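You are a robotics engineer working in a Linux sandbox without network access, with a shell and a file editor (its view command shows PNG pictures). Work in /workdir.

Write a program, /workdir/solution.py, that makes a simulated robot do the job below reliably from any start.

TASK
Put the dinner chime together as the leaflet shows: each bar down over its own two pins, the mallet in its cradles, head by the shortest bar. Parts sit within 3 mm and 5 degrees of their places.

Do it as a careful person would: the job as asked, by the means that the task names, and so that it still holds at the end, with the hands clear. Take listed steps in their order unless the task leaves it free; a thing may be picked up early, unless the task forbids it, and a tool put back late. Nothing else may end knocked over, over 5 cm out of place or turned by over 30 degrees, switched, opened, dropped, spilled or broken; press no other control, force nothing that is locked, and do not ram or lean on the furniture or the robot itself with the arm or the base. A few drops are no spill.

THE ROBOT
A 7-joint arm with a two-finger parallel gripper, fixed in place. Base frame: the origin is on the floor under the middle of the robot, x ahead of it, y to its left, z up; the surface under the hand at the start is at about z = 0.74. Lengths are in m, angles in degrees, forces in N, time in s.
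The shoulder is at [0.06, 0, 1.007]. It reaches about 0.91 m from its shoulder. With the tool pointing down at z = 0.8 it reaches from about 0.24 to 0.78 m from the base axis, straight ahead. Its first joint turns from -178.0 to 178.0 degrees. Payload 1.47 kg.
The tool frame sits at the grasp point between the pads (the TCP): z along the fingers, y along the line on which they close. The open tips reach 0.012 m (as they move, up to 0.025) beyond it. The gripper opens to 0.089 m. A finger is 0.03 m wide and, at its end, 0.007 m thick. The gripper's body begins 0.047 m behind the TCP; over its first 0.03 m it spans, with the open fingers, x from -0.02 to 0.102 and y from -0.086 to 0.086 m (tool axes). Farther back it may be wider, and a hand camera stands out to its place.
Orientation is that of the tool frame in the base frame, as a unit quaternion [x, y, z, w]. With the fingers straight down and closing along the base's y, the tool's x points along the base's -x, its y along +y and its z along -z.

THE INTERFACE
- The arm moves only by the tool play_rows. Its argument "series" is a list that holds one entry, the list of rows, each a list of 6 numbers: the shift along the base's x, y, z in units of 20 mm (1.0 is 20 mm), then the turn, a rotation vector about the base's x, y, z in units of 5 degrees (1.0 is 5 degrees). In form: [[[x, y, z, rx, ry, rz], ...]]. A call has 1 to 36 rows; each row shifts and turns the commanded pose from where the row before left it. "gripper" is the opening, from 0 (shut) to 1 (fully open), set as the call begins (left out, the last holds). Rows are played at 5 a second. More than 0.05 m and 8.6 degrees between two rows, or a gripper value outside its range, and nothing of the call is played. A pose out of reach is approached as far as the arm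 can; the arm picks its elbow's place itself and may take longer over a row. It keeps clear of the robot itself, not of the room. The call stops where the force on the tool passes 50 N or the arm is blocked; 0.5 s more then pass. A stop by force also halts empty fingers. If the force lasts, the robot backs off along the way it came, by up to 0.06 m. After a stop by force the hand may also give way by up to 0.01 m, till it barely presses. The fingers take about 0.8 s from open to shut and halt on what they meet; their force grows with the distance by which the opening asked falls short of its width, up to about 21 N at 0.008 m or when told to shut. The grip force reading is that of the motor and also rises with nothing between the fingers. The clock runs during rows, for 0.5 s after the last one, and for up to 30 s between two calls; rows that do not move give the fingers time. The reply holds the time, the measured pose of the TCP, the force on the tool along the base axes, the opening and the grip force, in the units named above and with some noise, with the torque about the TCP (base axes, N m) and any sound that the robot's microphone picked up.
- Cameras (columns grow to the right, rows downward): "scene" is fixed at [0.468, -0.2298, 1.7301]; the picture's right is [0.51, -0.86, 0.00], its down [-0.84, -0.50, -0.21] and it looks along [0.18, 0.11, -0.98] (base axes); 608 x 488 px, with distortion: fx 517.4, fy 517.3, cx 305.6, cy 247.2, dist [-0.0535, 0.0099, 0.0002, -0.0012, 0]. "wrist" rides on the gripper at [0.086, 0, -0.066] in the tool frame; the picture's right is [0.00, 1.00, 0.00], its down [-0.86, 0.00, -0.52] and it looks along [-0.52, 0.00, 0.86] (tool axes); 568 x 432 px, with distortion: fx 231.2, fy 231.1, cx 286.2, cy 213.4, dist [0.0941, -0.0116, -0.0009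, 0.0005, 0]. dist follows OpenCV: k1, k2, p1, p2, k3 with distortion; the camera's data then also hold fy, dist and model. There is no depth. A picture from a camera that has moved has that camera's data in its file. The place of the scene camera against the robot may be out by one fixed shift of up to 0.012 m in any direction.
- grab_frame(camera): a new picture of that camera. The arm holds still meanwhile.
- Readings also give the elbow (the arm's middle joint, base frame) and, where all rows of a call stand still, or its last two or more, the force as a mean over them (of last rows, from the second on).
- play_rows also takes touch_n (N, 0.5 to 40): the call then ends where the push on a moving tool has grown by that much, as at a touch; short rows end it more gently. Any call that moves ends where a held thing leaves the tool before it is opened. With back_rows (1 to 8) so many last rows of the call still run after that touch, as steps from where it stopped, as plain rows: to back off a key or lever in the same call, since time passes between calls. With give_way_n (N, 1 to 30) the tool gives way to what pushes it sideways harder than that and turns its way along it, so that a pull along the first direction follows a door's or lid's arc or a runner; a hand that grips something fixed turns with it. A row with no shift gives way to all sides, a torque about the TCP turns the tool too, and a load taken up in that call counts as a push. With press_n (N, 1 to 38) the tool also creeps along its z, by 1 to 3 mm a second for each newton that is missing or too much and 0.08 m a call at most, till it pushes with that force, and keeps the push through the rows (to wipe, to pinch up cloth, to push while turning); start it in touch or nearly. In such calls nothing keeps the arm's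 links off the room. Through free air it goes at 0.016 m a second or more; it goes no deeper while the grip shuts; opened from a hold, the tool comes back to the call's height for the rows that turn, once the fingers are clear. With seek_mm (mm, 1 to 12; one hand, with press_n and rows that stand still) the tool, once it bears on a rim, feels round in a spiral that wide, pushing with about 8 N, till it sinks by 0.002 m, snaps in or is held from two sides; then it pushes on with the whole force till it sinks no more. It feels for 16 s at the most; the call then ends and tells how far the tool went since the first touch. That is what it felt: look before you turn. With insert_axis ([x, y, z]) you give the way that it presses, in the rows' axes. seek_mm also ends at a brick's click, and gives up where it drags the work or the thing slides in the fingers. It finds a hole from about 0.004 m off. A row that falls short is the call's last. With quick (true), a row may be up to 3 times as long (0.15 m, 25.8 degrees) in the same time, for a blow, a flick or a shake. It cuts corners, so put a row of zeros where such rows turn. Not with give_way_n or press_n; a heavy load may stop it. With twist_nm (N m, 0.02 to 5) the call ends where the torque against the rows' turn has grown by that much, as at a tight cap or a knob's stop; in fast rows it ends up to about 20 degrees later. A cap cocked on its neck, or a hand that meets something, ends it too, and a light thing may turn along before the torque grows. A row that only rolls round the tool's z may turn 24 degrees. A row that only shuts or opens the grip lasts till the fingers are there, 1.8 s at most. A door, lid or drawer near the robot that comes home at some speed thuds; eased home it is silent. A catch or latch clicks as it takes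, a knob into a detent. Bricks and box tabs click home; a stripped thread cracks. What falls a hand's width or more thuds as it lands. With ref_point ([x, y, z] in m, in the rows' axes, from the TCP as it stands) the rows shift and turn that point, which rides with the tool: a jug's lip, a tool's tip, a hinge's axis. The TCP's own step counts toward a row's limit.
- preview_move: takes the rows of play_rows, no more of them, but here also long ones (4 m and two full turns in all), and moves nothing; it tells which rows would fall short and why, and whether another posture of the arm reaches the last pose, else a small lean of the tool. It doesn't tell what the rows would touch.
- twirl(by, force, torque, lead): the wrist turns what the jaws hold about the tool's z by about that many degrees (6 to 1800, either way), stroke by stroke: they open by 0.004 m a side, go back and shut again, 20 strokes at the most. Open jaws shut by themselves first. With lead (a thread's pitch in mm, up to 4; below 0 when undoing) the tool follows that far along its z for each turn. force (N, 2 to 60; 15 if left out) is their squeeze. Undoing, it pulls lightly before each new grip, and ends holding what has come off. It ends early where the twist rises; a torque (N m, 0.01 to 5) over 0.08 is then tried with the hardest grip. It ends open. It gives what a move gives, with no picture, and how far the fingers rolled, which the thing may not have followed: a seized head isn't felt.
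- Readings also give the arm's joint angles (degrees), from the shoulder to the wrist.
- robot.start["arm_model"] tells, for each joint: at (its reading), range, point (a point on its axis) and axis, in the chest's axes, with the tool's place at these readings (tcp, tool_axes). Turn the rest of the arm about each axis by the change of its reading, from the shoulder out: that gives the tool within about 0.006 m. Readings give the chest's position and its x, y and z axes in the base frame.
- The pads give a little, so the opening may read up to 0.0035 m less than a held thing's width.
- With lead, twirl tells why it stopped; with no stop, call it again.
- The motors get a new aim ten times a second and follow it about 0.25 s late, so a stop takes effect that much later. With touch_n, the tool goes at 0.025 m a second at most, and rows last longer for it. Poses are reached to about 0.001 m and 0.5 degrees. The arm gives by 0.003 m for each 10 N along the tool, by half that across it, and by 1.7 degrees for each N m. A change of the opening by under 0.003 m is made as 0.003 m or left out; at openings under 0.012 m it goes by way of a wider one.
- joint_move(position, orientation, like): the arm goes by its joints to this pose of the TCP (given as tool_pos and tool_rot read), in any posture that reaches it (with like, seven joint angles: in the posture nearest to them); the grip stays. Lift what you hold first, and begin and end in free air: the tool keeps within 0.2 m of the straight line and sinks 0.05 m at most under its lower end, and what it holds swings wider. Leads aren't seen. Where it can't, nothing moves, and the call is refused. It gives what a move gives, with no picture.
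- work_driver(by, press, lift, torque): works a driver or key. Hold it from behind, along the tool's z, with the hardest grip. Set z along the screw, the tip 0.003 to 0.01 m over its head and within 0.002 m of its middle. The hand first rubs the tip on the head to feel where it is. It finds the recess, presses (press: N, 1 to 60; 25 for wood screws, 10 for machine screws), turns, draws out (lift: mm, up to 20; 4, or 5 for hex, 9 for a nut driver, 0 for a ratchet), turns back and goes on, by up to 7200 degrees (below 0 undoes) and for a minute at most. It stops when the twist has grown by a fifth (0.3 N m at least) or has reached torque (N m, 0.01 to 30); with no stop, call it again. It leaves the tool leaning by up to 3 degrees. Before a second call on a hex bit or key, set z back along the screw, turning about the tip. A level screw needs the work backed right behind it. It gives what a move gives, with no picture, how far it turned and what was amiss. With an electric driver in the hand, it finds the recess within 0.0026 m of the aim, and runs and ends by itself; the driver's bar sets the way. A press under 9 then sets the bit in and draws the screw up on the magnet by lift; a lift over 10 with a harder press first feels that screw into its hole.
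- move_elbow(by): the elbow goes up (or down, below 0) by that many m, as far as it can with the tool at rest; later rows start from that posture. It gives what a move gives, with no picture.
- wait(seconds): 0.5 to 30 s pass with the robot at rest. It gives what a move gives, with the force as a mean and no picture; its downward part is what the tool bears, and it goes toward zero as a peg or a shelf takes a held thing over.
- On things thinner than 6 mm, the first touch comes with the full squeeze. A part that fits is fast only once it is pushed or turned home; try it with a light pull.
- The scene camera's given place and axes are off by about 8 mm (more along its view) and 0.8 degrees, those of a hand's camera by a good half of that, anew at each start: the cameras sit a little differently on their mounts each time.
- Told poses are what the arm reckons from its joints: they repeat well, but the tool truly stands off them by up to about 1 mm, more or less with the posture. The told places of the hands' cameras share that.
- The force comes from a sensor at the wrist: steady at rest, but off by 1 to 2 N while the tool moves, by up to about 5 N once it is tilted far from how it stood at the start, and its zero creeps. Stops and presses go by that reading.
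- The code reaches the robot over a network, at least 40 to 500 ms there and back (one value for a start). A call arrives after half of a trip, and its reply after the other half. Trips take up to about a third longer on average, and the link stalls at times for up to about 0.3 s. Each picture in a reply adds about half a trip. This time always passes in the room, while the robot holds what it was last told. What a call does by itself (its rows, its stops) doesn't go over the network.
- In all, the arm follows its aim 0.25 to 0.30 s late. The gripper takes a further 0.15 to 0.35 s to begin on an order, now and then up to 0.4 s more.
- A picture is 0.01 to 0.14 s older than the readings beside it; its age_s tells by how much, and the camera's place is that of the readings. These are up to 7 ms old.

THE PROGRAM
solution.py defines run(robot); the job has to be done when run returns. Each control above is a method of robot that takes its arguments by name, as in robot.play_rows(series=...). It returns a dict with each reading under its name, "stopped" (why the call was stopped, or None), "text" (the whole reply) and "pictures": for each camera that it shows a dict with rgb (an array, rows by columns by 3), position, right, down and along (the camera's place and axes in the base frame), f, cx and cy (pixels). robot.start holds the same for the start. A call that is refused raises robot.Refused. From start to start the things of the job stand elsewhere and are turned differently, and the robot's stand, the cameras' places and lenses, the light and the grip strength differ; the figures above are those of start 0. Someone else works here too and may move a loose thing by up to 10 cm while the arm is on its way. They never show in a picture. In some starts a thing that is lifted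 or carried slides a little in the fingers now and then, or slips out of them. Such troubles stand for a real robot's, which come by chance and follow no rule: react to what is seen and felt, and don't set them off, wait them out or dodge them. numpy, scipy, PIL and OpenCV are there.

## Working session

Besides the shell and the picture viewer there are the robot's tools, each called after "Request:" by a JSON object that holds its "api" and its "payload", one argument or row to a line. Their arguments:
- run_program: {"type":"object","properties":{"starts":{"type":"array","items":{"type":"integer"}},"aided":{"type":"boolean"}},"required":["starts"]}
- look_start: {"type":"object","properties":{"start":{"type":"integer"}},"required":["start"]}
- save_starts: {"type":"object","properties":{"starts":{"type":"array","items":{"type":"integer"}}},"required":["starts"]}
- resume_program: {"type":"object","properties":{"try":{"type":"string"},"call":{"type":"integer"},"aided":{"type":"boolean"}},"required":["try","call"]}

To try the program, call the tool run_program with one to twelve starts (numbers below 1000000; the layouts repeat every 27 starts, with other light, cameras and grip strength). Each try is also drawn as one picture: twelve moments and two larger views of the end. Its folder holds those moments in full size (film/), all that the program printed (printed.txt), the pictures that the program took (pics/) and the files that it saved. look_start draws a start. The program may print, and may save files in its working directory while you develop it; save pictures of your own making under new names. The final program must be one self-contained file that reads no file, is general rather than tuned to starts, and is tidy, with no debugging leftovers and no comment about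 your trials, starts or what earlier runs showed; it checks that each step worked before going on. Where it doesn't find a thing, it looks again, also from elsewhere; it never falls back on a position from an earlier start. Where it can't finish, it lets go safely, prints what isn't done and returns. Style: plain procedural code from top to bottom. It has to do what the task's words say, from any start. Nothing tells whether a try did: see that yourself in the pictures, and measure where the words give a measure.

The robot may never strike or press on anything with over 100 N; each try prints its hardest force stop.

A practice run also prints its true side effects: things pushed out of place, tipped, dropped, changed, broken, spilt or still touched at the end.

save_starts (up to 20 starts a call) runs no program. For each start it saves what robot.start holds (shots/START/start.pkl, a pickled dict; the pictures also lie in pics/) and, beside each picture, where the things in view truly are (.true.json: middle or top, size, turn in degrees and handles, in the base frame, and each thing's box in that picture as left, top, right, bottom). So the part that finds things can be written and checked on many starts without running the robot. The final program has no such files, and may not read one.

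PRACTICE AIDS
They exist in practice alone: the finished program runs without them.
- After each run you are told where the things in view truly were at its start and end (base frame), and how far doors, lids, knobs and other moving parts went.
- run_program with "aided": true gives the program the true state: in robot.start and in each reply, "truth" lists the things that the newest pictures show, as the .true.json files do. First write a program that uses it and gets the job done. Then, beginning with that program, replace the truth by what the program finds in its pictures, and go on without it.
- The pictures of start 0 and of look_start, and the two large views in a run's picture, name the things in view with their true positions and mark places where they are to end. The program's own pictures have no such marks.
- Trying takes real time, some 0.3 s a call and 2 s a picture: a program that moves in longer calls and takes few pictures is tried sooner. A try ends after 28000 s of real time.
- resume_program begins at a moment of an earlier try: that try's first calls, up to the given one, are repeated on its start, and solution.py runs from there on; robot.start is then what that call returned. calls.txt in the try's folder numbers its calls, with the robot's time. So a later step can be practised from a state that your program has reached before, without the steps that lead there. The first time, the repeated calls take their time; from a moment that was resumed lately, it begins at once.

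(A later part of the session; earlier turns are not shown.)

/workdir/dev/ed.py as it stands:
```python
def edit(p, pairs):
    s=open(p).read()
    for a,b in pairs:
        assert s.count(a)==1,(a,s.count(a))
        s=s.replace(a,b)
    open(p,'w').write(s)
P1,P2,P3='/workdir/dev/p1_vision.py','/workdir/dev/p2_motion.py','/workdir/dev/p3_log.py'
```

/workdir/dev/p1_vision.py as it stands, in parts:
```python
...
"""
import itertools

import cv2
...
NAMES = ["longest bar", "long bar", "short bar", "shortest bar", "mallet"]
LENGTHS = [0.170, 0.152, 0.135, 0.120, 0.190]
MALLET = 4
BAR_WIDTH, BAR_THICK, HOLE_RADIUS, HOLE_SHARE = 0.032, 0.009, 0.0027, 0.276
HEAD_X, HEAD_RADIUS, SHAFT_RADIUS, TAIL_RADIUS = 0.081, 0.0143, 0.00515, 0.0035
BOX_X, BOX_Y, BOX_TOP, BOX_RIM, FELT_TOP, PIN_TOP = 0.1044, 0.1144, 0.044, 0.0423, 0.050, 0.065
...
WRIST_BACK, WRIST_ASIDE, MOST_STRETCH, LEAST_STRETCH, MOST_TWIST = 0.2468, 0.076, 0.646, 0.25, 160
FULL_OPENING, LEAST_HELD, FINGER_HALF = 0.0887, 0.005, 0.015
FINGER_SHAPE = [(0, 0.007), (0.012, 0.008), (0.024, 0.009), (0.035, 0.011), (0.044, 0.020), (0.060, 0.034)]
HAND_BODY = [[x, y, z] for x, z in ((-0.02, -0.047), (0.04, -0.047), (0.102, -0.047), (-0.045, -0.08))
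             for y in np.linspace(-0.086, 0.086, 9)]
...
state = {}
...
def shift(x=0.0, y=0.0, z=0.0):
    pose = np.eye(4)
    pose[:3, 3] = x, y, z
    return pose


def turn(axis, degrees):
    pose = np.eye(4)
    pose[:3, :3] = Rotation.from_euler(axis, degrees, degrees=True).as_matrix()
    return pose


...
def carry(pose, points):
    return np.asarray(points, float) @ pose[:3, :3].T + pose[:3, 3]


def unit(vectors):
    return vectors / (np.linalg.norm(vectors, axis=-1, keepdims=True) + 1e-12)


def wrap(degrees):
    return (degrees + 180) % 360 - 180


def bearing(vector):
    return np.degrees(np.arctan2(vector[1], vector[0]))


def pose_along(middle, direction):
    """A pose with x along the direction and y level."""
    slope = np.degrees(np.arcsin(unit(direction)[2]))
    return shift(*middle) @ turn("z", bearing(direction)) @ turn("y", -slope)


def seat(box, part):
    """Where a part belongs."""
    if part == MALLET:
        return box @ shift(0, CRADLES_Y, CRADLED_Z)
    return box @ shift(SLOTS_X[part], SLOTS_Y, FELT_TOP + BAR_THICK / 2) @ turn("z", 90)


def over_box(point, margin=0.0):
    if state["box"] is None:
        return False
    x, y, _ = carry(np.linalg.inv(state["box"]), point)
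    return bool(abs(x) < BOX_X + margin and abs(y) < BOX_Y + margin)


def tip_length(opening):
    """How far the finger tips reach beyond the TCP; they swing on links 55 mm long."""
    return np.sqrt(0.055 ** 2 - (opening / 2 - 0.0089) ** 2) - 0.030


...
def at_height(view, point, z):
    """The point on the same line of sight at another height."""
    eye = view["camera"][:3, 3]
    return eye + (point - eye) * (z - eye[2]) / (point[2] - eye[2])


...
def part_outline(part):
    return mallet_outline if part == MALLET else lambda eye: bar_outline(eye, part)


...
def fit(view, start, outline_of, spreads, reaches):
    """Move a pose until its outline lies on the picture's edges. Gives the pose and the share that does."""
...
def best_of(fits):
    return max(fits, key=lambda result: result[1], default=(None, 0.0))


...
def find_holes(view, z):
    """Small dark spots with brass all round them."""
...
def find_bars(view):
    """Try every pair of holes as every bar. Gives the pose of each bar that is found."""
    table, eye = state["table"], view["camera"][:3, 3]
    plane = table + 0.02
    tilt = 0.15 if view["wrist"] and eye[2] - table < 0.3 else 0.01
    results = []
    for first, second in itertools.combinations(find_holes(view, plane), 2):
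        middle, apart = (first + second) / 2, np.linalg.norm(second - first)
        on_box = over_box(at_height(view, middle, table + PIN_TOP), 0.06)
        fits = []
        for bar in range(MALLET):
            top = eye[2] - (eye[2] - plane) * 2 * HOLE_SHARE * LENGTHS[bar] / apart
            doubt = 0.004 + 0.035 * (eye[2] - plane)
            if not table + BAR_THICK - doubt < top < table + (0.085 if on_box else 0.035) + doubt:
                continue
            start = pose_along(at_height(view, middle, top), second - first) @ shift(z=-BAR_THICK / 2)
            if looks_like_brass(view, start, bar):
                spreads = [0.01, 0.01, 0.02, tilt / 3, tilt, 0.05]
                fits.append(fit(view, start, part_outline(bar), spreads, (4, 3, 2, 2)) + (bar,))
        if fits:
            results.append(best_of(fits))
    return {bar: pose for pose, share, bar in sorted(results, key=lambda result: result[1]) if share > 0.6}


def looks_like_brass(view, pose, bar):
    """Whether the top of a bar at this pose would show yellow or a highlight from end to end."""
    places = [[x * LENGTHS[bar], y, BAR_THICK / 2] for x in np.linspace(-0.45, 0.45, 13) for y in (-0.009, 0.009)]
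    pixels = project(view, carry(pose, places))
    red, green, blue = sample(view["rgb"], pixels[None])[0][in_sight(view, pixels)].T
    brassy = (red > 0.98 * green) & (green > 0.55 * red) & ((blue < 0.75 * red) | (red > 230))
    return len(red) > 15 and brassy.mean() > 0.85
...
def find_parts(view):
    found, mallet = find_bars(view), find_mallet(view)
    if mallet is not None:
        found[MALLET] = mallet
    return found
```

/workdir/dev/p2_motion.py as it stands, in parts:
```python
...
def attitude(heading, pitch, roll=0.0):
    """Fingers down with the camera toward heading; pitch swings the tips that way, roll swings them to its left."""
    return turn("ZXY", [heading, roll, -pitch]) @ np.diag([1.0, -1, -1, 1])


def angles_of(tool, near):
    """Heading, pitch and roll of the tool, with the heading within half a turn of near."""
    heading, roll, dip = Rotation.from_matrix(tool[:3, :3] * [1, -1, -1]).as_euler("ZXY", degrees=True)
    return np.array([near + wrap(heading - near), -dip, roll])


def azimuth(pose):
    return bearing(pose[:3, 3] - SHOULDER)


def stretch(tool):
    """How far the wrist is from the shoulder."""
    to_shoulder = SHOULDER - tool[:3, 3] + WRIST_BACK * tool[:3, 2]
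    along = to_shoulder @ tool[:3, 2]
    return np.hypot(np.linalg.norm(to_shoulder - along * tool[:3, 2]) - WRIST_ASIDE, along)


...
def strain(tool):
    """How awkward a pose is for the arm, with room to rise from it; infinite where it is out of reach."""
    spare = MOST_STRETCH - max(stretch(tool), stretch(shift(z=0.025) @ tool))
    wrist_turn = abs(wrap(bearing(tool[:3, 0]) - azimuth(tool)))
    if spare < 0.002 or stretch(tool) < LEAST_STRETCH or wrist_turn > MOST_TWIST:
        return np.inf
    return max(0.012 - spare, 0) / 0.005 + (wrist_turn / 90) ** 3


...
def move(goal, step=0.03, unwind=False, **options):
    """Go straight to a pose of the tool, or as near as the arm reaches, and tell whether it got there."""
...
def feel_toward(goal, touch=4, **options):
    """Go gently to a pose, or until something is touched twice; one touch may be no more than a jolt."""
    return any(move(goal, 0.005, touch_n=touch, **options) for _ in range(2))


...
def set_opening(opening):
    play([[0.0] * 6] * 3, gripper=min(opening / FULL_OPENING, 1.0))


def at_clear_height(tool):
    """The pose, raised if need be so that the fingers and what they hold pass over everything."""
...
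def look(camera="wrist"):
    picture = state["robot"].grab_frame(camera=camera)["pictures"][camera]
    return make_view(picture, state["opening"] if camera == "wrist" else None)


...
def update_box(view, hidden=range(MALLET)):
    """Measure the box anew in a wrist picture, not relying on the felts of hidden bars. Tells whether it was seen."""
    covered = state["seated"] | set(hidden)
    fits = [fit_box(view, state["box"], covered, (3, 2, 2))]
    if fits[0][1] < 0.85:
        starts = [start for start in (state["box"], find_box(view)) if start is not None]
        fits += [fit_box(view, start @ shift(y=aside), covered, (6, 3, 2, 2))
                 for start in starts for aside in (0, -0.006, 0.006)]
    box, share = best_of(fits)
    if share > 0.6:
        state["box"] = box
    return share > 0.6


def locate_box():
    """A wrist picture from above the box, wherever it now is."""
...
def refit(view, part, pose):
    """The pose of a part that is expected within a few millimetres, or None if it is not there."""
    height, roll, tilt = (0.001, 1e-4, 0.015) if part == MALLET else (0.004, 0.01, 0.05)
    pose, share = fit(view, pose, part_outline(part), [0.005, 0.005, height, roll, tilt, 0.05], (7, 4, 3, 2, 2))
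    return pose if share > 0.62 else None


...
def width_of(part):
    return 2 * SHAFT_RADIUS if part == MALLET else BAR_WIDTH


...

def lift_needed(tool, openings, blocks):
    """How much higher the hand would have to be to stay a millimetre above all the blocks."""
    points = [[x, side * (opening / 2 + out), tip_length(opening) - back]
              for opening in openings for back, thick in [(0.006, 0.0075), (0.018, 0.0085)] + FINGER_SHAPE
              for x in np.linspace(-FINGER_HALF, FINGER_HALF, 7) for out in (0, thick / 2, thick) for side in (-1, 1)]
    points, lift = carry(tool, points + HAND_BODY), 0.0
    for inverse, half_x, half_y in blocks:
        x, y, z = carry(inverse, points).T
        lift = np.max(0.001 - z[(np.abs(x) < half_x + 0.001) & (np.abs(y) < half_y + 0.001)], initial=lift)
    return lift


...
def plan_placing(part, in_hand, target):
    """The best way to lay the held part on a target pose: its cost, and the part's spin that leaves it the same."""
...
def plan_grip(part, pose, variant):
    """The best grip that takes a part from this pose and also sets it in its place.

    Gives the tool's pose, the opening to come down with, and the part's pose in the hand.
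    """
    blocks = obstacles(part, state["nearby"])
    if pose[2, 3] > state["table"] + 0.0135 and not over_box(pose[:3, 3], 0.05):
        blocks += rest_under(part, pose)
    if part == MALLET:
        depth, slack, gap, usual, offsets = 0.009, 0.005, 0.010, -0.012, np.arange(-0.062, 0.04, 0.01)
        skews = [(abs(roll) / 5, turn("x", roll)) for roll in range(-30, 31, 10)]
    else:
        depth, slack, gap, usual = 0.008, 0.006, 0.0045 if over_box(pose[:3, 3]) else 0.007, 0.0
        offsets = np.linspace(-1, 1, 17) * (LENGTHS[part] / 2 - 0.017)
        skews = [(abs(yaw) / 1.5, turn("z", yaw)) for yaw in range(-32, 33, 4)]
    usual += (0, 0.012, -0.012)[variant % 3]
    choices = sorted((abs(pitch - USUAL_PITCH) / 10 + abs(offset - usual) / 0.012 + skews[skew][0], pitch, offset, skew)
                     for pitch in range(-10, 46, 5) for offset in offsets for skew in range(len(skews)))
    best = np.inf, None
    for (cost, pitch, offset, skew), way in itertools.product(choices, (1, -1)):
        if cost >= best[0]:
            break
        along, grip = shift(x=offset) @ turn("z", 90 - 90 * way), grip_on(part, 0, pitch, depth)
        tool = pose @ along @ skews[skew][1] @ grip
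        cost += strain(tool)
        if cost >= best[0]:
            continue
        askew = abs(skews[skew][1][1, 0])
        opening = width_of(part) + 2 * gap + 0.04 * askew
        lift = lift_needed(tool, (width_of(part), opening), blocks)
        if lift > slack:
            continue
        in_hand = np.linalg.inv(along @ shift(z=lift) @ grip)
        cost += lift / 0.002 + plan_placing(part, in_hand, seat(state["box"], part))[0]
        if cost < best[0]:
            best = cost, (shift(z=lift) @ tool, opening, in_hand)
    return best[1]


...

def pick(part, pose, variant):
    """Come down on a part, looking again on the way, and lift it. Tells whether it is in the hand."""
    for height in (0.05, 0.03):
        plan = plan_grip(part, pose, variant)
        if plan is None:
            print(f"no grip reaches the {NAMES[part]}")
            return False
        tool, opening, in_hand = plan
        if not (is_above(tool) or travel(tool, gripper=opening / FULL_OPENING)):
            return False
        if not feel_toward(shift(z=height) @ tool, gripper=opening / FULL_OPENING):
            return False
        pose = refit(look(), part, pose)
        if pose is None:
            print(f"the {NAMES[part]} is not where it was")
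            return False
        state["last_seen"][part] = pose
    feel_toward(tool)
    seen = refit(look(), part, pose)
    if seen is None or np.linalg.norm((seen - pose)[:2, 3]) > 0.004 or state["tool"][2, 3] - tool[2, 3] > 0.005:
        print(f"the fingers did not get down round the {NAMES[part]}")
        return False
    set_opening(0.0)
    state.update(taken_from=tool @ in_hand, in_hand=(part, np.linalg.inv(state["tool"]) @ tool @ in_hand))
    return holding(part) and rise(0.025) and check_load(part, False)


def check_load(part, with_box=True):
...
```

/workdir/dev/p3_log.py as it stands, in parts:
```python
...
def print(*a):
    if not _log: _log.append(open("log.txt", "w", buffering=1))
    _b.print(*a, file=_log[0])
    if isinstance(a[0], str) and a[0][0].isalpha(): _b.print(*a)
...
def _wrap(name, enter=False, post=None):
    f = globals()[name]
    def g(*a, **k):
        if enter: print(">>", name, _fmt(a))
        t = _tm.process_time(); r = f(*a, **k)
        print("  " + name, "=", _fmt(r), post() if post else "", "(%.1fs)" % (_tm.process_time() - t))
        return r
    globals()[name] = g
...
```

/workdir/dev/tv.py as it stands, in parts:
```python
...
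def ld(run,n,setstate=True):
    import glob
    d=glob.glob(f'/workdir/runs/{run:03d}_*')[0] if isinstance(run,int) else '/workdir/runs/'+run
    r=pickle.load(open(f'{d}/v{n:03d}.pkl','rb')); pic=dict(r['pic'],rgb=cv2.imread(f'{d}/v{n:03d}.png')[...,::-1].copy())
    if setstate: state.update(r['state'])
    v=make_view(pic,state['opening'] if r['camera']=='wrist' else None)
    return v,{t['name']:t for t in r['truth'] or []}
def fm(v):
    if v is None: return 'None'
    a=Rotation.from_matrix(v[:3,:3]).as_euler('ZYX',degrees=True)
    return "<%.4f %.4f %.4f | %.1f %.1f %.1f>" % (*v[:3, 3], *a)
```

```bash
cd /workdir; cat > /tmp/e.py <<'E'
exec(open('/workdir/dev/ed.py').read())
edit(P2,[
('''    spare = MOST_STRETCH - max(stretch(tool), stretch(shift(z=0.025) @ tool))
    wrist_turn = abs(wrap(bearing(tool[:3, 0]) - azimuth(tool)))
    if spare < 0.002 or stretch(tool) < LEAST_STRETCH or wrist_turn > MOST_TWIST:
''','''    spare = min(MOST_STRETCH - max(stretch(tool), stretch(shift(z=0.025) @ tool)), stretch(tool) - LEAST_STRETCH)
    wrist_turn = abs(wrap(bearing(tool[:3, 0]) - azimuth(tool)))
    if spare < 0.002 or wrist_turn > MOST_TWIST:
'''),
('''    """Measure the box anew in a wrist picture, not relying on the felts of hidden bars. Tells whether it was seen."""
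''','''    """Measure the box anew in a wrist picture, not relying on the felts of hidden bars. Tells whether it was seen.

    A picture that shows little of the box can only confirm that it stands where it stood.
    """
'''),
('''    if share > 0.6:
        state["box"] = box
    return share > 0.6


def locate_box''','''    moved = np.linalg.norm((box - state["box"])[:2, 3]) > 0.008
    if share > (0.6 if moved else 0.75):
        state["box"] = box
    return share > (0.6 if moved else 0.4)


def locate_box'''),
('''def lift_needed(tool, openings, blocks):
    """How much higher the hand would have to be to stay a millimetre above all the blocks."""
    points = [[x, side * (opening / 2 + out), tip_length(opening) - back]
              for opening in openings for back, thick in [(0.006, 0.0075), (0.018, 0.0085)] + FINGER_SHAPE
              for x in np.linspace(-FINGER_HALF, FINGER_HALF, 7) for out in (0, thick / 2, thick) for side in (-1, 1)]
    points, lift = carry(tool, points + HAND_BODY), 0.0
    for inverse, half_x, half_y in blocks:
        x, y, z = carry(inverse, points).T
        lift = np.max(0.001 - z[(np.abs(x) < half_x + 0.001) & (np.abs(y) < half_y + 0.001)], initial=lift)
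    return lift
''','''@functools.lru_cache(maxsize=None)
def hand_points(*openings):
    """Points all over the hand in the tool frame, with the fingers at each of these openings."""
    return np.array([[x, side * (opening / 2 + out), tip_length(opening) - back]
                     for opening in openings for back, thick in [(0.006, 0.0075), (0.018, 0.0085)] + FINGER_SHAPE
                     for x in np.linspace(-FINGER_HALF, FINGER_HALF, 7) for out in (0, thick / 2, thick)
                     for side in (-1, 1)] + HAND_BODY)


def lift_needed(tool, openings, blocks, margin=0.001):
    """How much higher the hand would have to be to stay a millimetre above all the blocks, widened by a margin."""
    points, lift = carry(tool, hand_points(*openings)), 0.0
    for inverse, half_x, half_y in blocks:
        x, y, z = carry(inverse, points).T
        lift = np.max(0.001 - z[(np.abs(x) < half_x + margin) & (np.abs(y) < half_y + margin)], initial=lift)
    return lift
'''),
('''        depth, slack, gap, usual, offsets = 0.009, 0.005, 0.010, -0.012, np.arange(-0.062, 0.04, 0.01)
''','''        depth, slack, usual, offsets = 0.009, 0.005, -0.012, np.arange(-0.062, 0.055, 0.01)
'''),
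('''        depth, slack, gap, usual = 0.008, 0.006, 0.0045 if over_box(pose[:3, 3]) else 0.007, 0.0
        offsets = np.linspace(-1, 1, 17) * (LENGTHS[part] / 2 - 0.017)
''','''        depth, slack, usual, offsets = 0.008, 0.006, 0.0, np.linspace(-1, 1, 17) * (LENGTHS[part] / 2 - 0.017)
'''),
('''    usual += (0, 0.012, -0.012)[variant % 3]
''','''    usual += (0, 0.012, -0.012, 0, 0.03, -0.03)[variant]
'''),
('''        askew = abs(skews[skew][1][1, 0])
        opening = width_of(part) + 2 * gap + 0.04 * askew
        lift = lift_needed(tool, (width_of(part), opening), blocks)
        if lift > slack:
            continue
        in_hand = np.linalg.inv(along @ shift(z=lift) @ grip)
        cost += lift / 0.002 + plan_placing(part, in_hand, seat(state["box"], part))[0]
        if cost < best[0]:
            best = cost, (shift(z=lift) @ tool, opening, in_hand)
    return best[1]
''','''        wide, narrow = width_of(part) + 0.04 * abs(skews[skew][1][1, 0]) + np.array([0.016, 0.008])
        lift = lift_needed(tool, (width_of(part), narrow), blocks)
        if lift > slack:
            continue
        cramped = sum(lift_needed(tool, (width_of(part), opening), blocks, 0.004) > lift + 0.001
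                      for opening in (wide, narrow))
        in_hand = np.linalg.inv(along @ shift(z=lift) @ grip)
        cost += lift / 0.002 + 1.5 * cramped ** 2 + plan_placing(part, in_hand, seat(state["box"], part))[0]
        if cost < best[0]:
            best = cost, (shift(z=lift) @ tool, narrow if cramped else wide, in_hand)
    return best[1]
'''),
('''def pick(part, pose, variant):
''','''def drag_clear(part, pose, variant):
    """Press lightly on a part that the fingers do not get round, and draw it over the table to where there is room."""
    if over_box(pose[:3, 3]) or pose[2, 3] > state["table"] + 0.0135:
        return
    x, y, _ = carry(np.linalg.inv(state["box"]), pose[:3, 3])
    away = bearing(state["box"][:3, :3] @ ([x, 0, 0] if abs(x) - BOX_X > abs(y) - BOX_Y else [0, y, 0]))
    if variant % 2 and not over_box(pose[:3, 3], 0.03):
        away = azimuth(pose) + 180
    top = carry(pose, [0.03, 0, SHAFT_RADIUS] if part == MALLET else [0, 0, 0]) + [0, 0, BAR_THICK / 2 * (part != MALLET)]
    heading = azimuth(pose) + wrap(2 * (away - azimuth(pose))) / 2
    step = turn("z", away)[:3, 0]
    tool = shift(*top + 0.008 * step) @ attitude(heading, 0) @ shift(z=-tip_length(0.0))
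    if strain(tool) < np.inf and travel(tool, gripper=0.0):
        feel_toward(shift(z=-0.003) @ tool, 2)
        if state["tool"][2, 3] < tool[2, 3] + 0.004:
            move(shift(*0.035 * step) @ state["tool"], 0.003, press_n=4)
    rise(0.04)


def pick(part, pose, variant):
'''),
('''            print(f"no grip reaches the {NAMES[part]}")
            return False
''','''            print(f"no grip reaches the {NAMES[part]}")
            drag_clear(part, pose, variant)
            return False
'''),
('''    seen = refit(look(), part, pose)
    if seen is None or np.linalg.norm((seen - pose)[:2, 3]) > 0.004 or state["tool"][2, 3] - tool[2, 3] > 0.005:
        print(f"the fingers did not get down round the {NAMES[part]}")
        return False
''','''    seen = refit(look(), part, pose)
    if seen is None or np.linalg.norm((seen - pose)[:2, 3]) > 0.004:
        print(f"the {NAMES[part]} is not where it was")
        return False
    if state["tool"][2, 3] - tool[2, 3] > 0.005:
        print(f"the fingers did not get down round the {NAMES[part]}")
        drag_clear(part, pose, variant)
        return False
'''),
])
edit(P1,[
('import itertools\n','import functools\nimport itertools\n'),
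('''    table, eye = state["table"], view["camera"][:3, 3]
    plane = table + 0.02
    tilt = 0.15 if view["wrist"] and eye[2] - table < 0.3 else 0.01
    results = []
    for first, second in itertools.combinations(find_holes(view, plane), 2):
        middle, apart = (first + second) / 2, np.linalg.norm(second - first)
        on_box = over_box(at_height(view, middle, table + PIN_TOP), 0.06)
        fits = []
        for bar in range(MALLET):
            top = eye[2] - (eye[2] - plane) * 2 * HOLE_SHARE * LENGTHS[bar] / apart
            doubt = 0.004 + 0.035 * (eye[2] - plane)
            if not table + BAR_THICK - doubt < top < table + (0.085 if on_box else 0.035) + doubt:
                continue
            start = pose_along(at_height(view, middle, top), second - first) @ shift(z=-BAR_THICK / 2)
            if looks_like_brass(view, start, bar):
                spreads = [0.01, 0.01, 0.02, tilt / 3, tilt, 0.05]
                fits.append(fit(view, start, part_outline(bar), spreads, (4, 3, 2, 2)) + (bar,))
        if fits:
            results.append(best_of(fits))
    return {bar: pose for pose, share, bar in sorted(results, key=lambda result: result[1]) if share > 0.6}
''','''    table, eye = state["table"], view["camera"][:3, 3]
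    tilt, doubt = 0.15 if view["wrist"] else 0.01, 0.004 + 0.035 * (eye[2] - table)
    results = []
    for holes in itertools.combinations(find_holes(view, table + 0.02), 2):
        on_box = over_box(at_height(view, np.mean(holes, 0), table + PIN_TOP), 0.09)
        fits = []
        for slope in (0, 12, -12, 24, -24, 36, -36) if on_box and view["exact"] else (0,):
            for bar in range(MALLET):
                start = bar_through(eye, holes, bar, slope)
                lowest = start[2, 3] - abs(start[2, 0]) * LENGTHS[bar] / 2 - table
                if -doubt < lowest < (0.08 if on_box else 0.03) + doubt and looks_like_brass(view, start, bar):
                    spreads = [0.01, 0.01, 0.02, tilt / 3, tilt, 0.05]
                    fits.append(fit(view, start, part_outline(bar), spreads, (4, 3, 2, 2)) + (bar,))
            if best_of(fits)[1] > 0.8:
                break
        if fits:
            results.append(best_of(fits))
    return {bar: pose for pose, share, bar in sorted(results, key=lambda result: result[1]) if share > 0.6}


def bar_through(eye, holes, bar, slope):
    """The pose of a bar with this slope whose holes lie on the lines of sight through two points."""
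    first, second = ((hole - eye) / (eye - hole)[2] for hole in holes)
    level, rise = 2 * HOLE_SHARE * LENGTHS[bar] * turn("z", slope)[:2, 0]
    depth = (level + rise / 2 * (first + second) @ unit(second - first)) / np.linalg.norm(second - first)
    first, second = eye + first * (depth + rise / 2), eye + second * (depth - rise / 2)
    return pose_along((first + second) / 2, second - first) @ shift(z=-BAR_THICK / 2)
'''),
])
E
python3 /tmp/e.py; cat >> dev/p3_log.py <<'E'
for _n in ("drag_clear",): _wrap(_n, True)
E
cat > dev/p4_stress.py <<'E'

# ================================================================ DEV: drop each part once, near the box
_travel = travel; _done = set()
def travel(goal, **o):
    if state["in_hand"] is None or state["in_hand"][0] in _done or not over_box(goal[:3, 3]): return _travel(goal, **o)
    part = state["in_hand"][0]; _done.add(part)
    rng = np.random.default_rng(int(abs(state["box"][0, 3]) * 1e6) + part)
    if part != MALLET and rng.random() < 0.4: return _travel(goal, **o)
    move(at_clear_height(state["tool"]), 0.015)
    a, b = state["tool"], at_clear_height(goal)
    sh = np.linspace(0, 1, 101); m = rng.uniform(-0.03, 0.06)
    s = next((s for s in sh if over_box(a[:3, 3] + s * (b - a)[:3, 3], m)), 1.0)
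    f = angles_of(a, state["heading"]); l = angles_of(b, azimuth(b))
    at = lambda s: shift(*a[:3, 3] + s * (b - a)[:3, 3]) @ attitude(*f + s * (l - f))
    d = np.linalg.norm((b - a)[:3, 3])
    move(at(s)); print("forced drop %d margin %.3f" % (part, m))
    move(at(min(s + 0.06 / d, 1)), 0.02, gripper=(state["opening"] + 0.015) / FULL_OPENING)
    set_opening(0.0)
    return False
E
cat > dev/build.sh <<'E'
#!/bin/bash
cd /workdir
case "$1" in
final) cat dev/p1_vision.py dev/p2_motion.py > solution.py;;
stress) cat dev/p1_vision.py dev/p2_motion.py dev/p3_log.py dev/p4_stress.py > solution.py;;
*) cat dev/p1_vision.py dev/p2_motion.py dev/p3_log.py > solution.py;;
esac
python3 -m py_compile solution.py && wc -l solution.py; rm -rf __pycache__
E
dev/build.sh stress; cat dev/t4.py | head -30; python3 dev/t4.py | tail -12 | cut -c1-200
cat > /tmp/a.py <<'E'
exec(open('/workdir/dev/tv.py').read()); exec(open('/workdir/dev/p2_motion.py').read())
v,t=ld('009_start18',139); f=find_parts(v); print({k:fm(p) for k,p in f.items()}); state['nearby']=f
for var in range(6):
    t0=time.time(); p=plan_grip(4,f[4],var); print(var,fm(p[0]),p[1],time.time()-t0)
E
python3 /tmp/a.py
```

```text
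1155 solution.py
exec(open('/workdir/dev/tv.py').read())
cam=sys.argv[1]
for s in eval(sys.argv[2]):
    reset(); d=pickle.load(open(f'/workdir/shots/{s}/start.pkl','rb'))
    T={t['name']:t for t in json.load(open(f'/workdir/shots/{s}/pics/000_scene.true.json'))['things']}
    v=make_view(d['pictures'][cam],d['opening'] if cam=='wrist' else None)
    t0=time.time(); b=find_box(v); t1=time.time(); state['box']=b
    out=[err(b,T['dinner chime box'],'box')]
    for p in range(5): out.append(err(find_part(v,p),T[TN[p]],p) if TN[p] in T else '-')
    print(s,out,'%.1f %.1f'%(t1-t0,time.time()-t1),flush=True)
{2: '<0.6604 -0.2647 0.7964 | -178.8 -0.5 -0.4>', 3: '<0.6599 -0.3115 0.7979 | 0.5 1.2 -0.5>', 4: '<0.5051 -0.3130 0.7501 | -97.9 -3.0 0.1>'}
0 <0.5022 -0.3333 0.7711 | 82.1 -22.0 179.9> 0.0183 1.1636478900909424
1 <0.5022 -0.3333 0.7711 | 82.1 -22.0 179.9> 0.0183 1.037790298461914
2 <0.5022 -0.3333 0.7711 | 82.1 -22.0 179.9> 0.0183 1.197113037109375
3 <0.5022 -0.3333 0.7711 | 82.1 -22.0 179.9> 0.0183 1.0932466983795166
4 <0.5022 -0.3333 0.7711 | 82.1 -22.0 179.9> 0.0183 0.7581579685211182
5 <0.5022 -0.3333 0.7711 | 82.1 -22.0 179.9> 0.0183 1.2590811252593994Traceback (most recent call last):
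  File "/workdir/dev/t4.py", line 2, in <module>
    cam=sys.argv[1]
        ~~~~~~~~^^^
IndexError: list index out of range
```

```bash
cd /workdir; python3 dev/t4.py scene "range(0,40,2)" | cut -c1-200
```

```text
0 ['-10,6,0/-0.6', '-12,3,-8/-0.1', '-9,7,1/-0.7', '-11,3,-9/-0.2', '-8,7,3/-1.2', '-14,6,-4/-0.7'] 0.8 1.4
2 ['18,7,-23/-0.8', '7,-0,-7/-1.0', '17,12,-23/1.3', '10,-0,-11/-1.0', '18,13,-24/-0.0', '6,2,-3/-1.3'] 0.8 2.3
4 ['-14,-2,12/-0.6', '-9,-9,-7/-0.2', '-10,-1,6/-0.5', '-7,-8,-9/-0.1', '-8,-1,5/-0.9', '-11,-7,-8/-1.1'] 0.9 1.7
6 ['19,-3,-1/-0.5', '23,-6,-8/-0.6', '24,2,-19/-0.2', '24,-6,-11/-0.7', '26,5,-30/-0.2', '20,-4,-11/0.2'] 0.9 1.9
8 ['-6,-2,12/-0.2', '10,-23,-26/0.2', '4,-1,-10/-0.1', '1,-11,-6/-0.3', '7,1,-15/-0.5', 'NONE'] 0.8 2.0
10 ['NONE', '12,9,8/0.3', '9,15,-1/0.5', 'NONE', '8,16,-3/0.4', '18,-1,-23/1.1'] 0.8 1.2
12 ['-8,-22,1/0.9', '-2,-25,-6/1.2', 'NONE', '-1,-26,-13/1.0', '-8,-16,-24/-0.4', '-6,-26,-0/0.6'] 0.8 1.3
14 ['16,-8,-8/-0.6', '17,-15,-6/-0.8', 'NONE', '19,-12,-9/-0.7', '26,5,-17/-0.1', '11,-12,-4/0.1'] 0.8 1.9
16 ['20,4,18/-0.6', '23,-1,6/-1.0', '23,6,18/-0.3', '22,1,10/-1.1', '29,8,3/-0.4', '21,0,3/-1.0'] 0.9 1.3
18 ['-10,9,5/0.2', '-7,5,-2/0.2', '-13,9,5/0.8', '-7,7,-0/0.3', '-12,12,-3/0.7', 'NONE'] 0.8 1.6
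20 ['-8,1,-3/-0.3', '-5,-3,-17/-0.2', '-1,4,-12/-0.1', '-6,-1,-11/-0.2', '1,7,-18/0.0', '-4,-2,-24/-2.8'] 0.9 1.7
22 ['-4,27,10/0.1', '-2,25,2/0.1', '-6,24,25/0.7', '-2,26,3/-0.1', '-2,38,-7/0.7!!!', '-5,24,-0/-0.4'] 0.9 1.6
24 ['4,10,-6/-0.1', '12,6,-25/0.1', '6,12,-8/0.4', '13,7,-25/0.1', '11,21,-36/0.6', '9,6,-19/0.4'] 0.9 1.7
26 ['-10,-11,-13/-0.9', '-18,-7,7/0.0', '-10,-8,-10/-0.1', '-18,-7,7/-0.1', '-10,-7,-8/-0.2', '-11,-31,-39/0.2'] 0.9 1.7
28 ['3,-11,-1/0.5', '12,-17,-14/0.6', '12,-5,-20/-0.8', '12,-14,-13/0.5', 'NONE', '4,-12,-2/-0.0'] 0.9 1.5
30 ['4,0,7/-0.4', '13,-6,-11/-0.4', '13,5,-11/-0.2', '13,-4,-10/-0.4', '14,8,-13/-0.4', '8,-1,-2/-1.3'] 0.9 1.4
32 ['6,12,5/0.2', '16,7,-16/-0.0', '16,15,-18/0.4', 'NONE', '16,16,-20/0.5', '5,15,6/0.5'] 0.8 1.3
34 ['1,-2,4/-0.1', '-0,-8,8/-0.3', '3,3,-0/-0.2', '0,-6,9/-0.3', '6,10,-10/-0.8', '-5,-6,13/-0.6'] 0.9 1.7
36 ['-3,25,2/-0.4', '-3,21,-5/-0.1', '-2,26,6/-0.6', '-4,22,1/-0.3', '-1,30,5/-1.8', '-3,21,-11/-0.6'] 0.9 2.3
38 ['-4,-5,1/0.0', '-0,-6,-4/0.9', '-10,-9,13/0.4', '-1,-6,-2/1.0', '-2,10,-13/0.9', '-3,-8,1/0.3'] 0.8 1.3
```

Request:
{"api": "run_program", "payload": {
  "starts": [0,3,11,14,15,16,19,20,21,24,25,26],
  "aided": true
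}}

```text
start 0: the program ran to its end; ended at 1066 s after 545 calls; force stops 0; side effects: none; picture: runs/010_start0/film.png
truly, at the start (base frame, m): dinner chime box middle [0.637, -0.178, 0.772], turned -91.0 degrees; longest chime bar middle [0.697, -0.474, 0.756], turned -86.0 degrees; long chime bar middle [0.683, 0.01, 0.756], turned -111.0 degrees; short chime bar middle [0.692, -0.404, 0.756], turned -86.0 degrees; shortest chime bar middle [0.708, 0.075, 0.756], turned -111.0 degrees; chime mallet middle [0.439, -0.37, 0.75], turned 79.0 degrees; right bar rest middle [0.65, -0.442, 0.754], turned -86.0 degrees
truly, at the end (base frame, m): dinner chime box middle [0.637, -0.178, 0.772], turned -91.0 degrees; longest chime bar middle [0.659, -0.109, 0.794], turned 89.0 degrees; long chime bar middle [0.698, -0.046, 0.752], turned 77.0 degrees; short chime bar middle [0.656, -0.201, 0.794], turned -91.0 degrees; shortest chime bar middle [0.656, -0.248, 0.794], turned -91.0 degrees; chime mallet middle [0.546, -0.177, 0.8], turned -91.0 degrees
forced drop 0 margin 0.031
the longest bar slipped out of the fingers
forced drop 1 margin 0.025
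the long bar slipped out of the fingers
the long bar is not where it was
the long bar is not to be found
the long bar is not to be found
the long bar is not to be found
the long bar is not to be found
forced drop 4 margin 0.051
the mallet slipped out of the fingers
the long bar is not to be found
the long bar is not to be found
the long bar is not to be found
the long bar is not to be found
the long bar is not to be found
the long bar is not to be found
the long bar is not to be found
the long bar is not to be found
the long bar is not to be found
the long bar is not to be found
the long bar is not to be found
the long bar is not to be found
not done: long bar

start 3: the program ran to its end; ended at 376 s after 227 calls; force stops 0; side effects: none; picture: runs/010_start3/film.png
truly, at the start (base frame, m): dinner chime box middle [0.651, -0.229, 0.772], turned -79.0 degrees; longest chime bar middle [0.627, -0.524, 0.756], turned -112.0 degrees; long chime bar middle [0.636, -0.037, 0.756], turned -80.0 degrees; short chime bar middle [0.653, -0.459, 0.756], turned -112.0 degrees; shortest chime bar middle [0.624, 0.032, 0.756], turned -80.0 degrees; chime mallet middle [0.523, -0.465, 0.763], turned -112.0 degrees; left bar rest middle [0.63, -0.002, 0.746], turned -80.0 degrees
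truly, at the end (base frame, m): dinner chime box middle [0.651, -0.229, 0.772], turned -79.0 degrees; longest chime bar middle [0.658, -0.157, 0.794], turned -80.0 degrees; long chime bar middle [0.667, -0.203, 0.794], turned 101.0 degrees; short chime bar middle [0.675, -0.248, 0.794], turned -79.0 degrees; shortest chime bar middle [0.684, -0.294, 0.794], turned -79.0 degrees; chime mallet middle [0.561, -0.248, 0.8], turned -79.0 degrees
forced drop 1 margin 0.021
the long bar slipped out of the fingers
no grip reaches the long bar
forced drop 3 margin 0.033
the shortest bar slipped out of the fingers
no grip reaches the shortest bar
no grip reaches the shortest bar
forced drop 4 margin -0.023
the mallet slipped out of the fingers
the dinner chime is together

start 11: the program ran to its end; ended at 896 s after 532 calls; force stops 0; side effects: none; picture: runs/010_start11/film.png
truly, at the start (base frame, m): dinner chime box middle [0.698, -0.171, 0.772], turned 83.0 degrees; longest chime bar middle [0.718, -0.446, 0.756], turned -79.0 degrees; long chime bar middle [0.664, 0.039, 0.756], turned -111.0 degrees; short chime bar middle [0.704, -0.377, 0.756], turned -79.0 degrees; shortest chime bar middle [0.689, 0.104, 0.756], turned -111.0 degrees; chime mallet middle [0.442, -0.486, 0.75], turned -105.0 degrees; left bar rest middle [0.676, 0.072, 0.746], turned -111.0 degrees
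truly, at the end (base frame, m): dinner chime box middle [0.698, -0.171, 0.772], turned 83.0 degrees; longest chime bar middle [0.67, -0.238, 0.794], turned 83.0 degrees; long chime bar middle [0.677, -0.046, 0.756], turned 64.0 degrees; short chime bar middle [0.682, -0.146, 0.794], turned -98.0 degrees; shortest chime bar middle [0.687, -0.099, 0.794], turned -97.0 degrees; chime mallet middle [0.789, -0.184, 0.8], turned 83.0 degrees
forced drop 0 margin 0.006
the longest bar slipped out of the fingers
the fingers did not get down round the longest bar
forced drop 1 margin -0.009
the long bar slipped out of the fingers
the long bar is not where it was
the long bar is not where it was
the long bar is not where it was
the long bar cannot be set in as it lies in the hand
the long bar is not where it was
forced drop 4 margin 0.006
the mallet slipped out of the fingers
the long bar is not to be found
the long bar is not to be found
no grip reaches the long bar
the long bar is not to be found
the long bar is not to be found
the long bar is not to be found
the long bar is not to be found
the long bar is not to be found
the long bar is not to be found
the long bar is not to be found
the long bar is not to be found
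the long bar is not to be found
not done: long bar

start 14: the program ran to its end; ended at 427 s after 213 calls; force stops 0; side effects: none; picture: runs/010_start14/film.png
truly, at the start (base frame, m): dinner chime box middle [0.492, -0.166, 0.772], turned 90.0 degrees; longest chime bar middle [0.67, -0.458, 0.756], turned -114.0 degrees; long chime bar middle [0.709, -0.11, 0.756], turned -83.0 degrees; short chime bar middle [0.699, -0.395, 0.756], turned -114.0 degrees; shortest chime bar middle [0.7, -0.041, 0.756], turned -83.0 degrees; chime mallet middle [0.368, -0.391, 0.75], turned -66.0 degrees
truly, at the end (base frame, m): dinner chime box middle [0.464, -0.081, 0.772], turned 90.0 degrees; longest chime bar middle [0.444, -0.151, 0.794], turned -90.0 degrees; long chime bar middle [0.444, -0.105, 0.794], turned -90.0 degrees; short chime bar middle [0.444, -0.058, 0.794], turned -90.0 degrees; shortest chime bar middle [0.444, -0.012, 0.794], turned -90.0 degrees; chime mallet middle [0.556, -0.079, 0.8], turned 90.0 degrees
forced drop 0 margin 0.037
the longest bar slipped out of the fingers
no grip reaches the longest bar
no grip reaches the longest bar
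forced drop 2 margin -0.030
the short bar slipped out of the fingers
forced drop 4 margin -0.026
the mallet slipped out of the fingers
the dinner chime is together

start 15: the program ran to its end; ended at 322 s after 200 calls; force stops 0; side effects: none; picture: runs/010_start15/film.png
truly, at the start (base frame, m): dinner chime box middle [0.612, -0.172, 0.772], turned -95.0 degrees; longest chime bar middle [0.741, -0.465, 0.756], turned -82.0 degrees; long chime bar middle [0.632, 0.034, 0.756], turned -61.0 degrees; short chime bar middle [0.732, -0.396, 0.756], turned -82.0 degrees; shortest chime bar middle [0.598, 0.095, 0.756], turned -61.0 degrees; chime mallet middle [0.377, -0.342, 0.75], turned -32.0 degrees; left bar rest middle [0.615, 0.065, 0.746], turned -61.0 degrees
truly, at the end (base frame, m): dinner chime box middle [0.612, -0.172, 0.772], turned -95.0 degrees; longest chime bar middle [0.638, -0.104, 0.794], turned -95.0 degrees; long chime bar middle [0.635, -0.151, 0.794], turned -95.0 degrees; short chime bar middle [0.631, -0.197, 0.794], turned 85.0 degrees; shortest chime bar middle [0.627, -0.243, 0.794], turned -95.0 degrees; chime mallet middle [0.521, -0.165, 0.8], turned -95.0 degrees
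forced drop 2 margin 0.022
the short bar slipped out of the fingers
forced drop 3 margin -0.011
the shortest bar slipped out of the fingers
forced drop 4 margin 0.055
the mallet slipped out of the fingers
the dinner chime is together

start 16: the program ran to its end; ended at 270 s after 176 calls; force stops 0; side effects: none; picture: runs/010_start16/film.png
truly, at the start (base frame, m): dinner chime box middle [0.571, -0.233, 0.772], turned 83.0 degrees; longest chime bar middle [0.661, -0.513, 0.756], turned -105.0 degrees; long chime bar middle [0.563, -0.04, 0.756], turned -125.0 degrees; short chime bar middle [0.68, -0.446, 0.756], turned -105.0 degrees; shortest chime bar middle [0.603, 0.017, 0.756], turned -125.0 degrees; chime mallet middle [0.551, -0.467, 0.763], turned -105.0 degrees
truly, at the end (base frame, m): dinner chime box middle [0.572, -0.234, 0.772], turned 83.0 degrees; longest chime bar middle [0.544, -0.3, 0.794], turned -97.0 degrees; long chime bar middle [0.55, -0.254, 0.794], turned -97.0 degrees; short chime bar middle [0.555, -0.208, 0.794], turned -97.0 degrees; shortest chime bar middle [0.561, -0.162, 0.794], turned -97.0 degrees; chime mallet middle [0.663, -0.244, 0.8], turned 83.0 degrees
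forced drop 2 margin -0.028
the short bar slipped out of the fingers
forced drop 4 margin -0.023
the mallet slipped out of the fingers
the dinner chime is together

start 19: the program ran to its end; ended at 1192 s after 604 calls; force stops 0; side effects: none; picture: runs/010_start19/film.png
truly, at the start (base frame, m): dinner chime box middle [0.575, -0.274, 0.772], turned -84.0 degrees; longest chime bar middle [0.684, -0.541, 0.756], turned -77.0 degrees; long chime bar middle [0.611, -0.052, 0.756], turned -84.0 degrees; short chime bar middle [0.669, -0.473, 0.756], turned -77.0 degrees; shortest chime bar middle [0.604, 0.018, 0.756], turned -84.0 degrees; chime mallet middle [0.396, -0.491, 0.75], turned -39.0 degrees
truly, at the end (base frame, m): dinner chime box middle [0.575, -0.274, 0.772], turned -84.0 degrees; longest chime bar middle [0.588, -0.203, 0.794], turned -84.0 degrees; long chime bar middle [0.6, -0.233, 0.798], turned 96.0 degrees; short chime bar middle [0.599, -0.294, 0.794], turned 96.0 degrees; shortest chime bar middle [0.604, -0.341, 0.794], turned -84.0 degrees; chime mallet middle [0.484, -0.286, 0.8], turned -84.0 degrees
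forced drop 0 margin -0.025
the longest bar slipped out of the fingers
forced drop 1 margin -0.029
the long bar slipped out of the fingers
the long bar is not to be found
the long bar is not to be found
the long bar is not to be found
the long bar is not to be found
the long bar is not to be found
forced drop 2 margin -0.008
the short bar slipped out of the fingers
forced drop 3 margin 0.001
the shortest bar slipped out of the fingers
the fingers did not get down round the shortest bar
forced drop 4 margin -0.021
the mallet slipped out of the fingers
the long bar is not to be found
the long bar is not to be found
the long bar is not to be found
the long bar is not to be found
the long bar is not to be found
the long bar is not to be found
the long bar is not to be found
the long bar is not to be found
the long bar is not to be found
the long bar is not to be found
the long bar is not to be found
the long bar is not to be found
not done: long bar

start 20: the program ran to its end; ended at 1580 s after 670 calls; force stops 0; side effects: none; picture: runs/010_start20/film.png
truly, at the start (base frame, m): dinner chime box middle [0.596, -0.181, 0.772], turned 80.0 degrees; longest chime bar middle [0.623, -0.442, 0.756], turned -74.0 degrees; long chime bar middle [0.705, 0.035, 0.756], turned -65.0 degrees; short chime bar middle [0.603, -0.375, 0.756], turned -74.0 degrees; shortest chime bar middle [0.675, 0.098, 0.756], turned -65.0 degrees; chime mallet middle [0.505, -0.461, 0.763], turned -74.0 degrees; left bar rest middle [0.69, 0.067, 0.746], turned -65.0 degrees
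truly, at the end (base frame, m): dinner chime box middle [0.596, -0.181, 0.772], turned 80.0 degrees; longest chime bar middle [0.565, -0.245, 0.794], turned -100.0 degrees; long chime bar middle [0.669, -0.017, 0.756], turned 60.0 degrees; short chime bar middle [0.581, -0.155, 0.794], turned -100.0 degrees; shortest chime bar middle [0.604, -0.02, 0.744], turned -106.0 degrees; chime mallet middle [0.687, -0.196, 0.8], turned 80.0 degrees
forced drop 1 margin 0.035
the long bar slipped out of the fingers
the long bar is not to be found
the long bar is not to be found
the long bar is not to be found
the long bar is not to be found
the long bar is not to be found
forced drop 3 margin 0.026
the shortest bar slipped out of the fingers
no grip reaches the shortest bar
no grip reaches the shortest bar
the fingers did not get down round the shortest bar
no grip reaches the shortest bar
no grip reaches the shortest bar
forced drop 4 margin 0.023
the mallet slipped out of the fingers
the long bar is not to be found
the long bar is not to be found
the long bar is not to be found
the long bar is not to be found
the long bar is not to be found
the long bar is not to be found
no grip reaches the shortest bar
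no grip reaches the shortest bar
no grip reaches the shortest bar
no grip reaches the shortest bar
no grip reaches the shortest bar
no grip reaches the shortest bar
the long bar is not to be found
the long bar is not to be found
the long bar is not to be found
the long bar is not to be found
the long bar is not to be found
the long bar is not to be found
no grip reaches the shortest bar
no grip reaches the shortest bar
no grip reaches the shortest bar
no grip reaches the shortest bar
no grip reaches the shortest bar
no grip reaches the shortest bar
not done: long bar, shortest bar

start 21: the program ran to its end; ended at 404 s after 231 calls; force stops 0; side effects: none; picture: runs/010_start21/film.png
truly, at the start (base frame, m): dinner chime box middle [0.598, -0.215, 0.772], turned -95.0 degrees; longest chime bar middle [0.724, -0.468, 0.756], turned -62.0 degrees; long chime bar middle [0.636, -0.027, 0.756], turned -55.0 degrees; short chime bar middle [0.691, -0.406, 0.756], turned -62.0 degrees; shortest chime bar middle [0.596, 0.031, 0.756], turned -55.0 degrees; chime mallet middle [0.317, -0.43, 0.75], turned -15.0 degrees; left bar rest middle [0.616, 0.002, 0.746], turned -55.0 degrees
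truly, at the end (base frame, m): dinner chime box middle [0.598, -0.215, 0.772], turned -94.0 degrees; longest chime bar middle [0.624, -0.147, 0.794], turned -94.0 degrees; long chime bar middle [0.62, -0.194, 0.794], turned 86.0 degrees; short chime bar middle [0.616, -0.239, 0.794], turned -94.0 degrees; shortest chime bar middle [0.613, -0.286, 0.794], turned -95.0 degrees; chime mallet middle [0.506, -0.209, 0.8], turned -94.0 degrees
the long bar slipped out of the fingers
the long bar slipped out of the fingers
forced drop 2 margin 0.043
the short bar slipped out of the fingers
the fingers did not get down round the short bar
forced drop 4 margin -0.003
the mallet slipped out of the fingers
the dinner chime is together

start 24: the program ran to its end; ended at 1705 s after 699 calls; force stops 0; side effects: none; picture: runs/010_start24/film.png
truly, at the start (base frame, m): dinner chime box middle [0.594, -0.183, 0.772], turned 7.0 degrees; longest chime bar middle [0.64, -0.43, 0.756], turned -90.0 degrees; long chime bar middle [0.502, 0.022, 0.756], turned -75.0 degrees; short chime bar middle [0.64, -0.36, 0.756], turned -90.0 degrees; shortest chime bar middle [0.484, 0.09, 0.756], turned -75.0 degrees; chime mallet middle [0.586, -0.604, 0.75], turned 118.0 degrees; left bar rest middle [0.493, 0.056, 0.746], turned -75.0 degrees
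truly, at the end (base frame, m): dinner chime box middle [0.594, -0.184, 0.772], turned 7.0 degrees; longest chime bar middle [0.524, -0.173, 0.794], turned 7.0 degrees; long chime bar middle [0.569, -0.166, 0.794], turned -173.0 degrees; short chime bar middle [0.614, -0.162, 0.794], turned -172.0 degrees; shortest chime bar middle [0.636, -0.077, 0.795], turned 178.0 degrees; chime mallet middle [0.607, -0.274, 0.8], turned 7.0 degrees; left bar rest middle [0.494, 0.051, 0.746], turned -78.0 degrees
forced drop 0 margin -0.012
the longest bar slipped out of the fingers
the longest bar slipped out of the fingers
forced drop 1 margin 0.055
the long bar slipped out of the fingers
the fingers did not get down round the long bar
forced drop 3 margin -0.009
the shortest bar slipped out of the fingers
the shortest bar is not where it was
the shortest bar is not where it was
no grip reaches the shortest bar
the shortest bar is not where it was
forced drop 4 margin 0.060
the mallet slipped out of the fingers
the shortest bar does not go down
the shortest bar is not where it was
the shortest bar cannot be set in as it lies in the hand
the shortest bar is not where it was
the shortest bar is not where it was
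the shortest bar is not where it was
the shortest bar is not where it was
the shortest bar is not where it was
the shortest bar is not where it was
the shortest bar is not where it was
the shortest bar is not where it was
the shortest bar is not where it was
not done: shortest bar

start 25: the program ran to its end; ended at 604 s after 349 calls; force stops 0; side effects: none; picture: runs/010_start25/film.png
truly, at the start (base frame, m): dinner chime box middle [0.604, -0.187, 0.772], turned -83.0 degrees; longest chime bar middle [0.646, -0.469, 0.756], turned -99.0 degrees; long chime bar middle [0.654, 0.046, 0.756], turned -90.0 degrees; short chime bar middle [0.658, -0.399, 0.756], turned -99.0 degrees; shortest chime bar middle [0.654, 0.116, 0.756], turned -90.0 degrees; chime mallet middle [0.378, -0.434, 0.75], turned 135.0 degrees
truly, at the end (base frame, m): dinner chime box middle [0.605, -0.189, 0.772], turned -83.0 degrees; longest chime bar middle [0.617, -0.117, 0.794], turned -83.0 degrees; long chime bar middle [0.623, -0.164, 0.794], turned 97.0 degrees; short chime bar middle [0.628, -0.209, 0.794], turned -83.0 degrees; shortest chime bar middle [0.633, -0.255, 0.794], turned -83.0 degrees; chime mallet middle [0.513, -0.201, 0.8], turned -83.0 degrees
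forced drop 0 margin 0.005
the longest bar slipped out of the fingers
the fingers did not get down round the longest bar
the fingers did not get down round the longest bar
forced drop 1 margin -0.010
the long bar slipped out of the fingers
forced drop 2 margin 0.037
the short bar slipped out of the fingers
forced drop 3 margin -0.020
the shortest bar slipped out of the fingers
the shortest bar is not where it was
the shortest bar is not where it was
the shortest bar is not where it was
the shortest bar or the box is not to be seen
forced drop 4 margin 0.024
the mallet slipped out of the fingers
the dinner chime is together

start 26: the program ran to its end; ended at 970 s after 563 calls; force stops 0; side effects: none; picture: runs/010_start26/film.png
truly, at the start (base frame, m): dinner chime box middle [0.617, -0.172, 0.772], turned -86.0 degrees; longest chime bar middle [0.642, -0.453, 0.756], turned -52.0 degrees; long chime bar middle [0.68, 0.031, 0.756], turned -65.0 degrees; short chime bar middle [0.599, -0.398, 0.756], turned -52.0 degrees; shortest chime bar middle [0.65, 0.095, 0.756], turned -65.0 degrees; chime mallet middle [0.54, -0.514, 0.763], turned -52.0 degrees
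truly, at the end (base frame, m): dinner chime box middle [0.617, -0.172, 0.772], turned -87.0 degrees; longest chime bar middle [0.634, -0.102, 0.794], turned -86.0 degrees; long chime bar middle [0.634, -0.032, 0.75], turned 80.0 degrees; short chime bar middle [0.639, -0.193, 0.794], turned -87.0 degrees; shortest chime bar middle [0.641, -0.239, 0.794], turned -87.0 degrees; chime mallet middle [0.526, -0.179, 0.8], turned -87.0 degrees
forced drop 0 margin 0.035
the longest bar slipped out of the fingers
no grip reaches the longest bar
forced drop 1 margin -0.017
the long bar slipped out of the fingers
the long bar is not where it was
the long bar is not to be found
the long bar is not to be found
the long bar is not to be found
the long bar is not to be found
forced drop 4 margin 0.012
the mallet slipped out of the fingers
the long bar is not to be found
the long bar is not to be found
the long bar is not to be found
the long bar is not to be found
the long bar is not to be found
the long bar is not to be found
the long bar is not to be found
the long bar is not to be found
the long bar is not to be found
the long bar is not to be found
the long bar is not to be found
the long bar is not to be found
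not done: long bar
```

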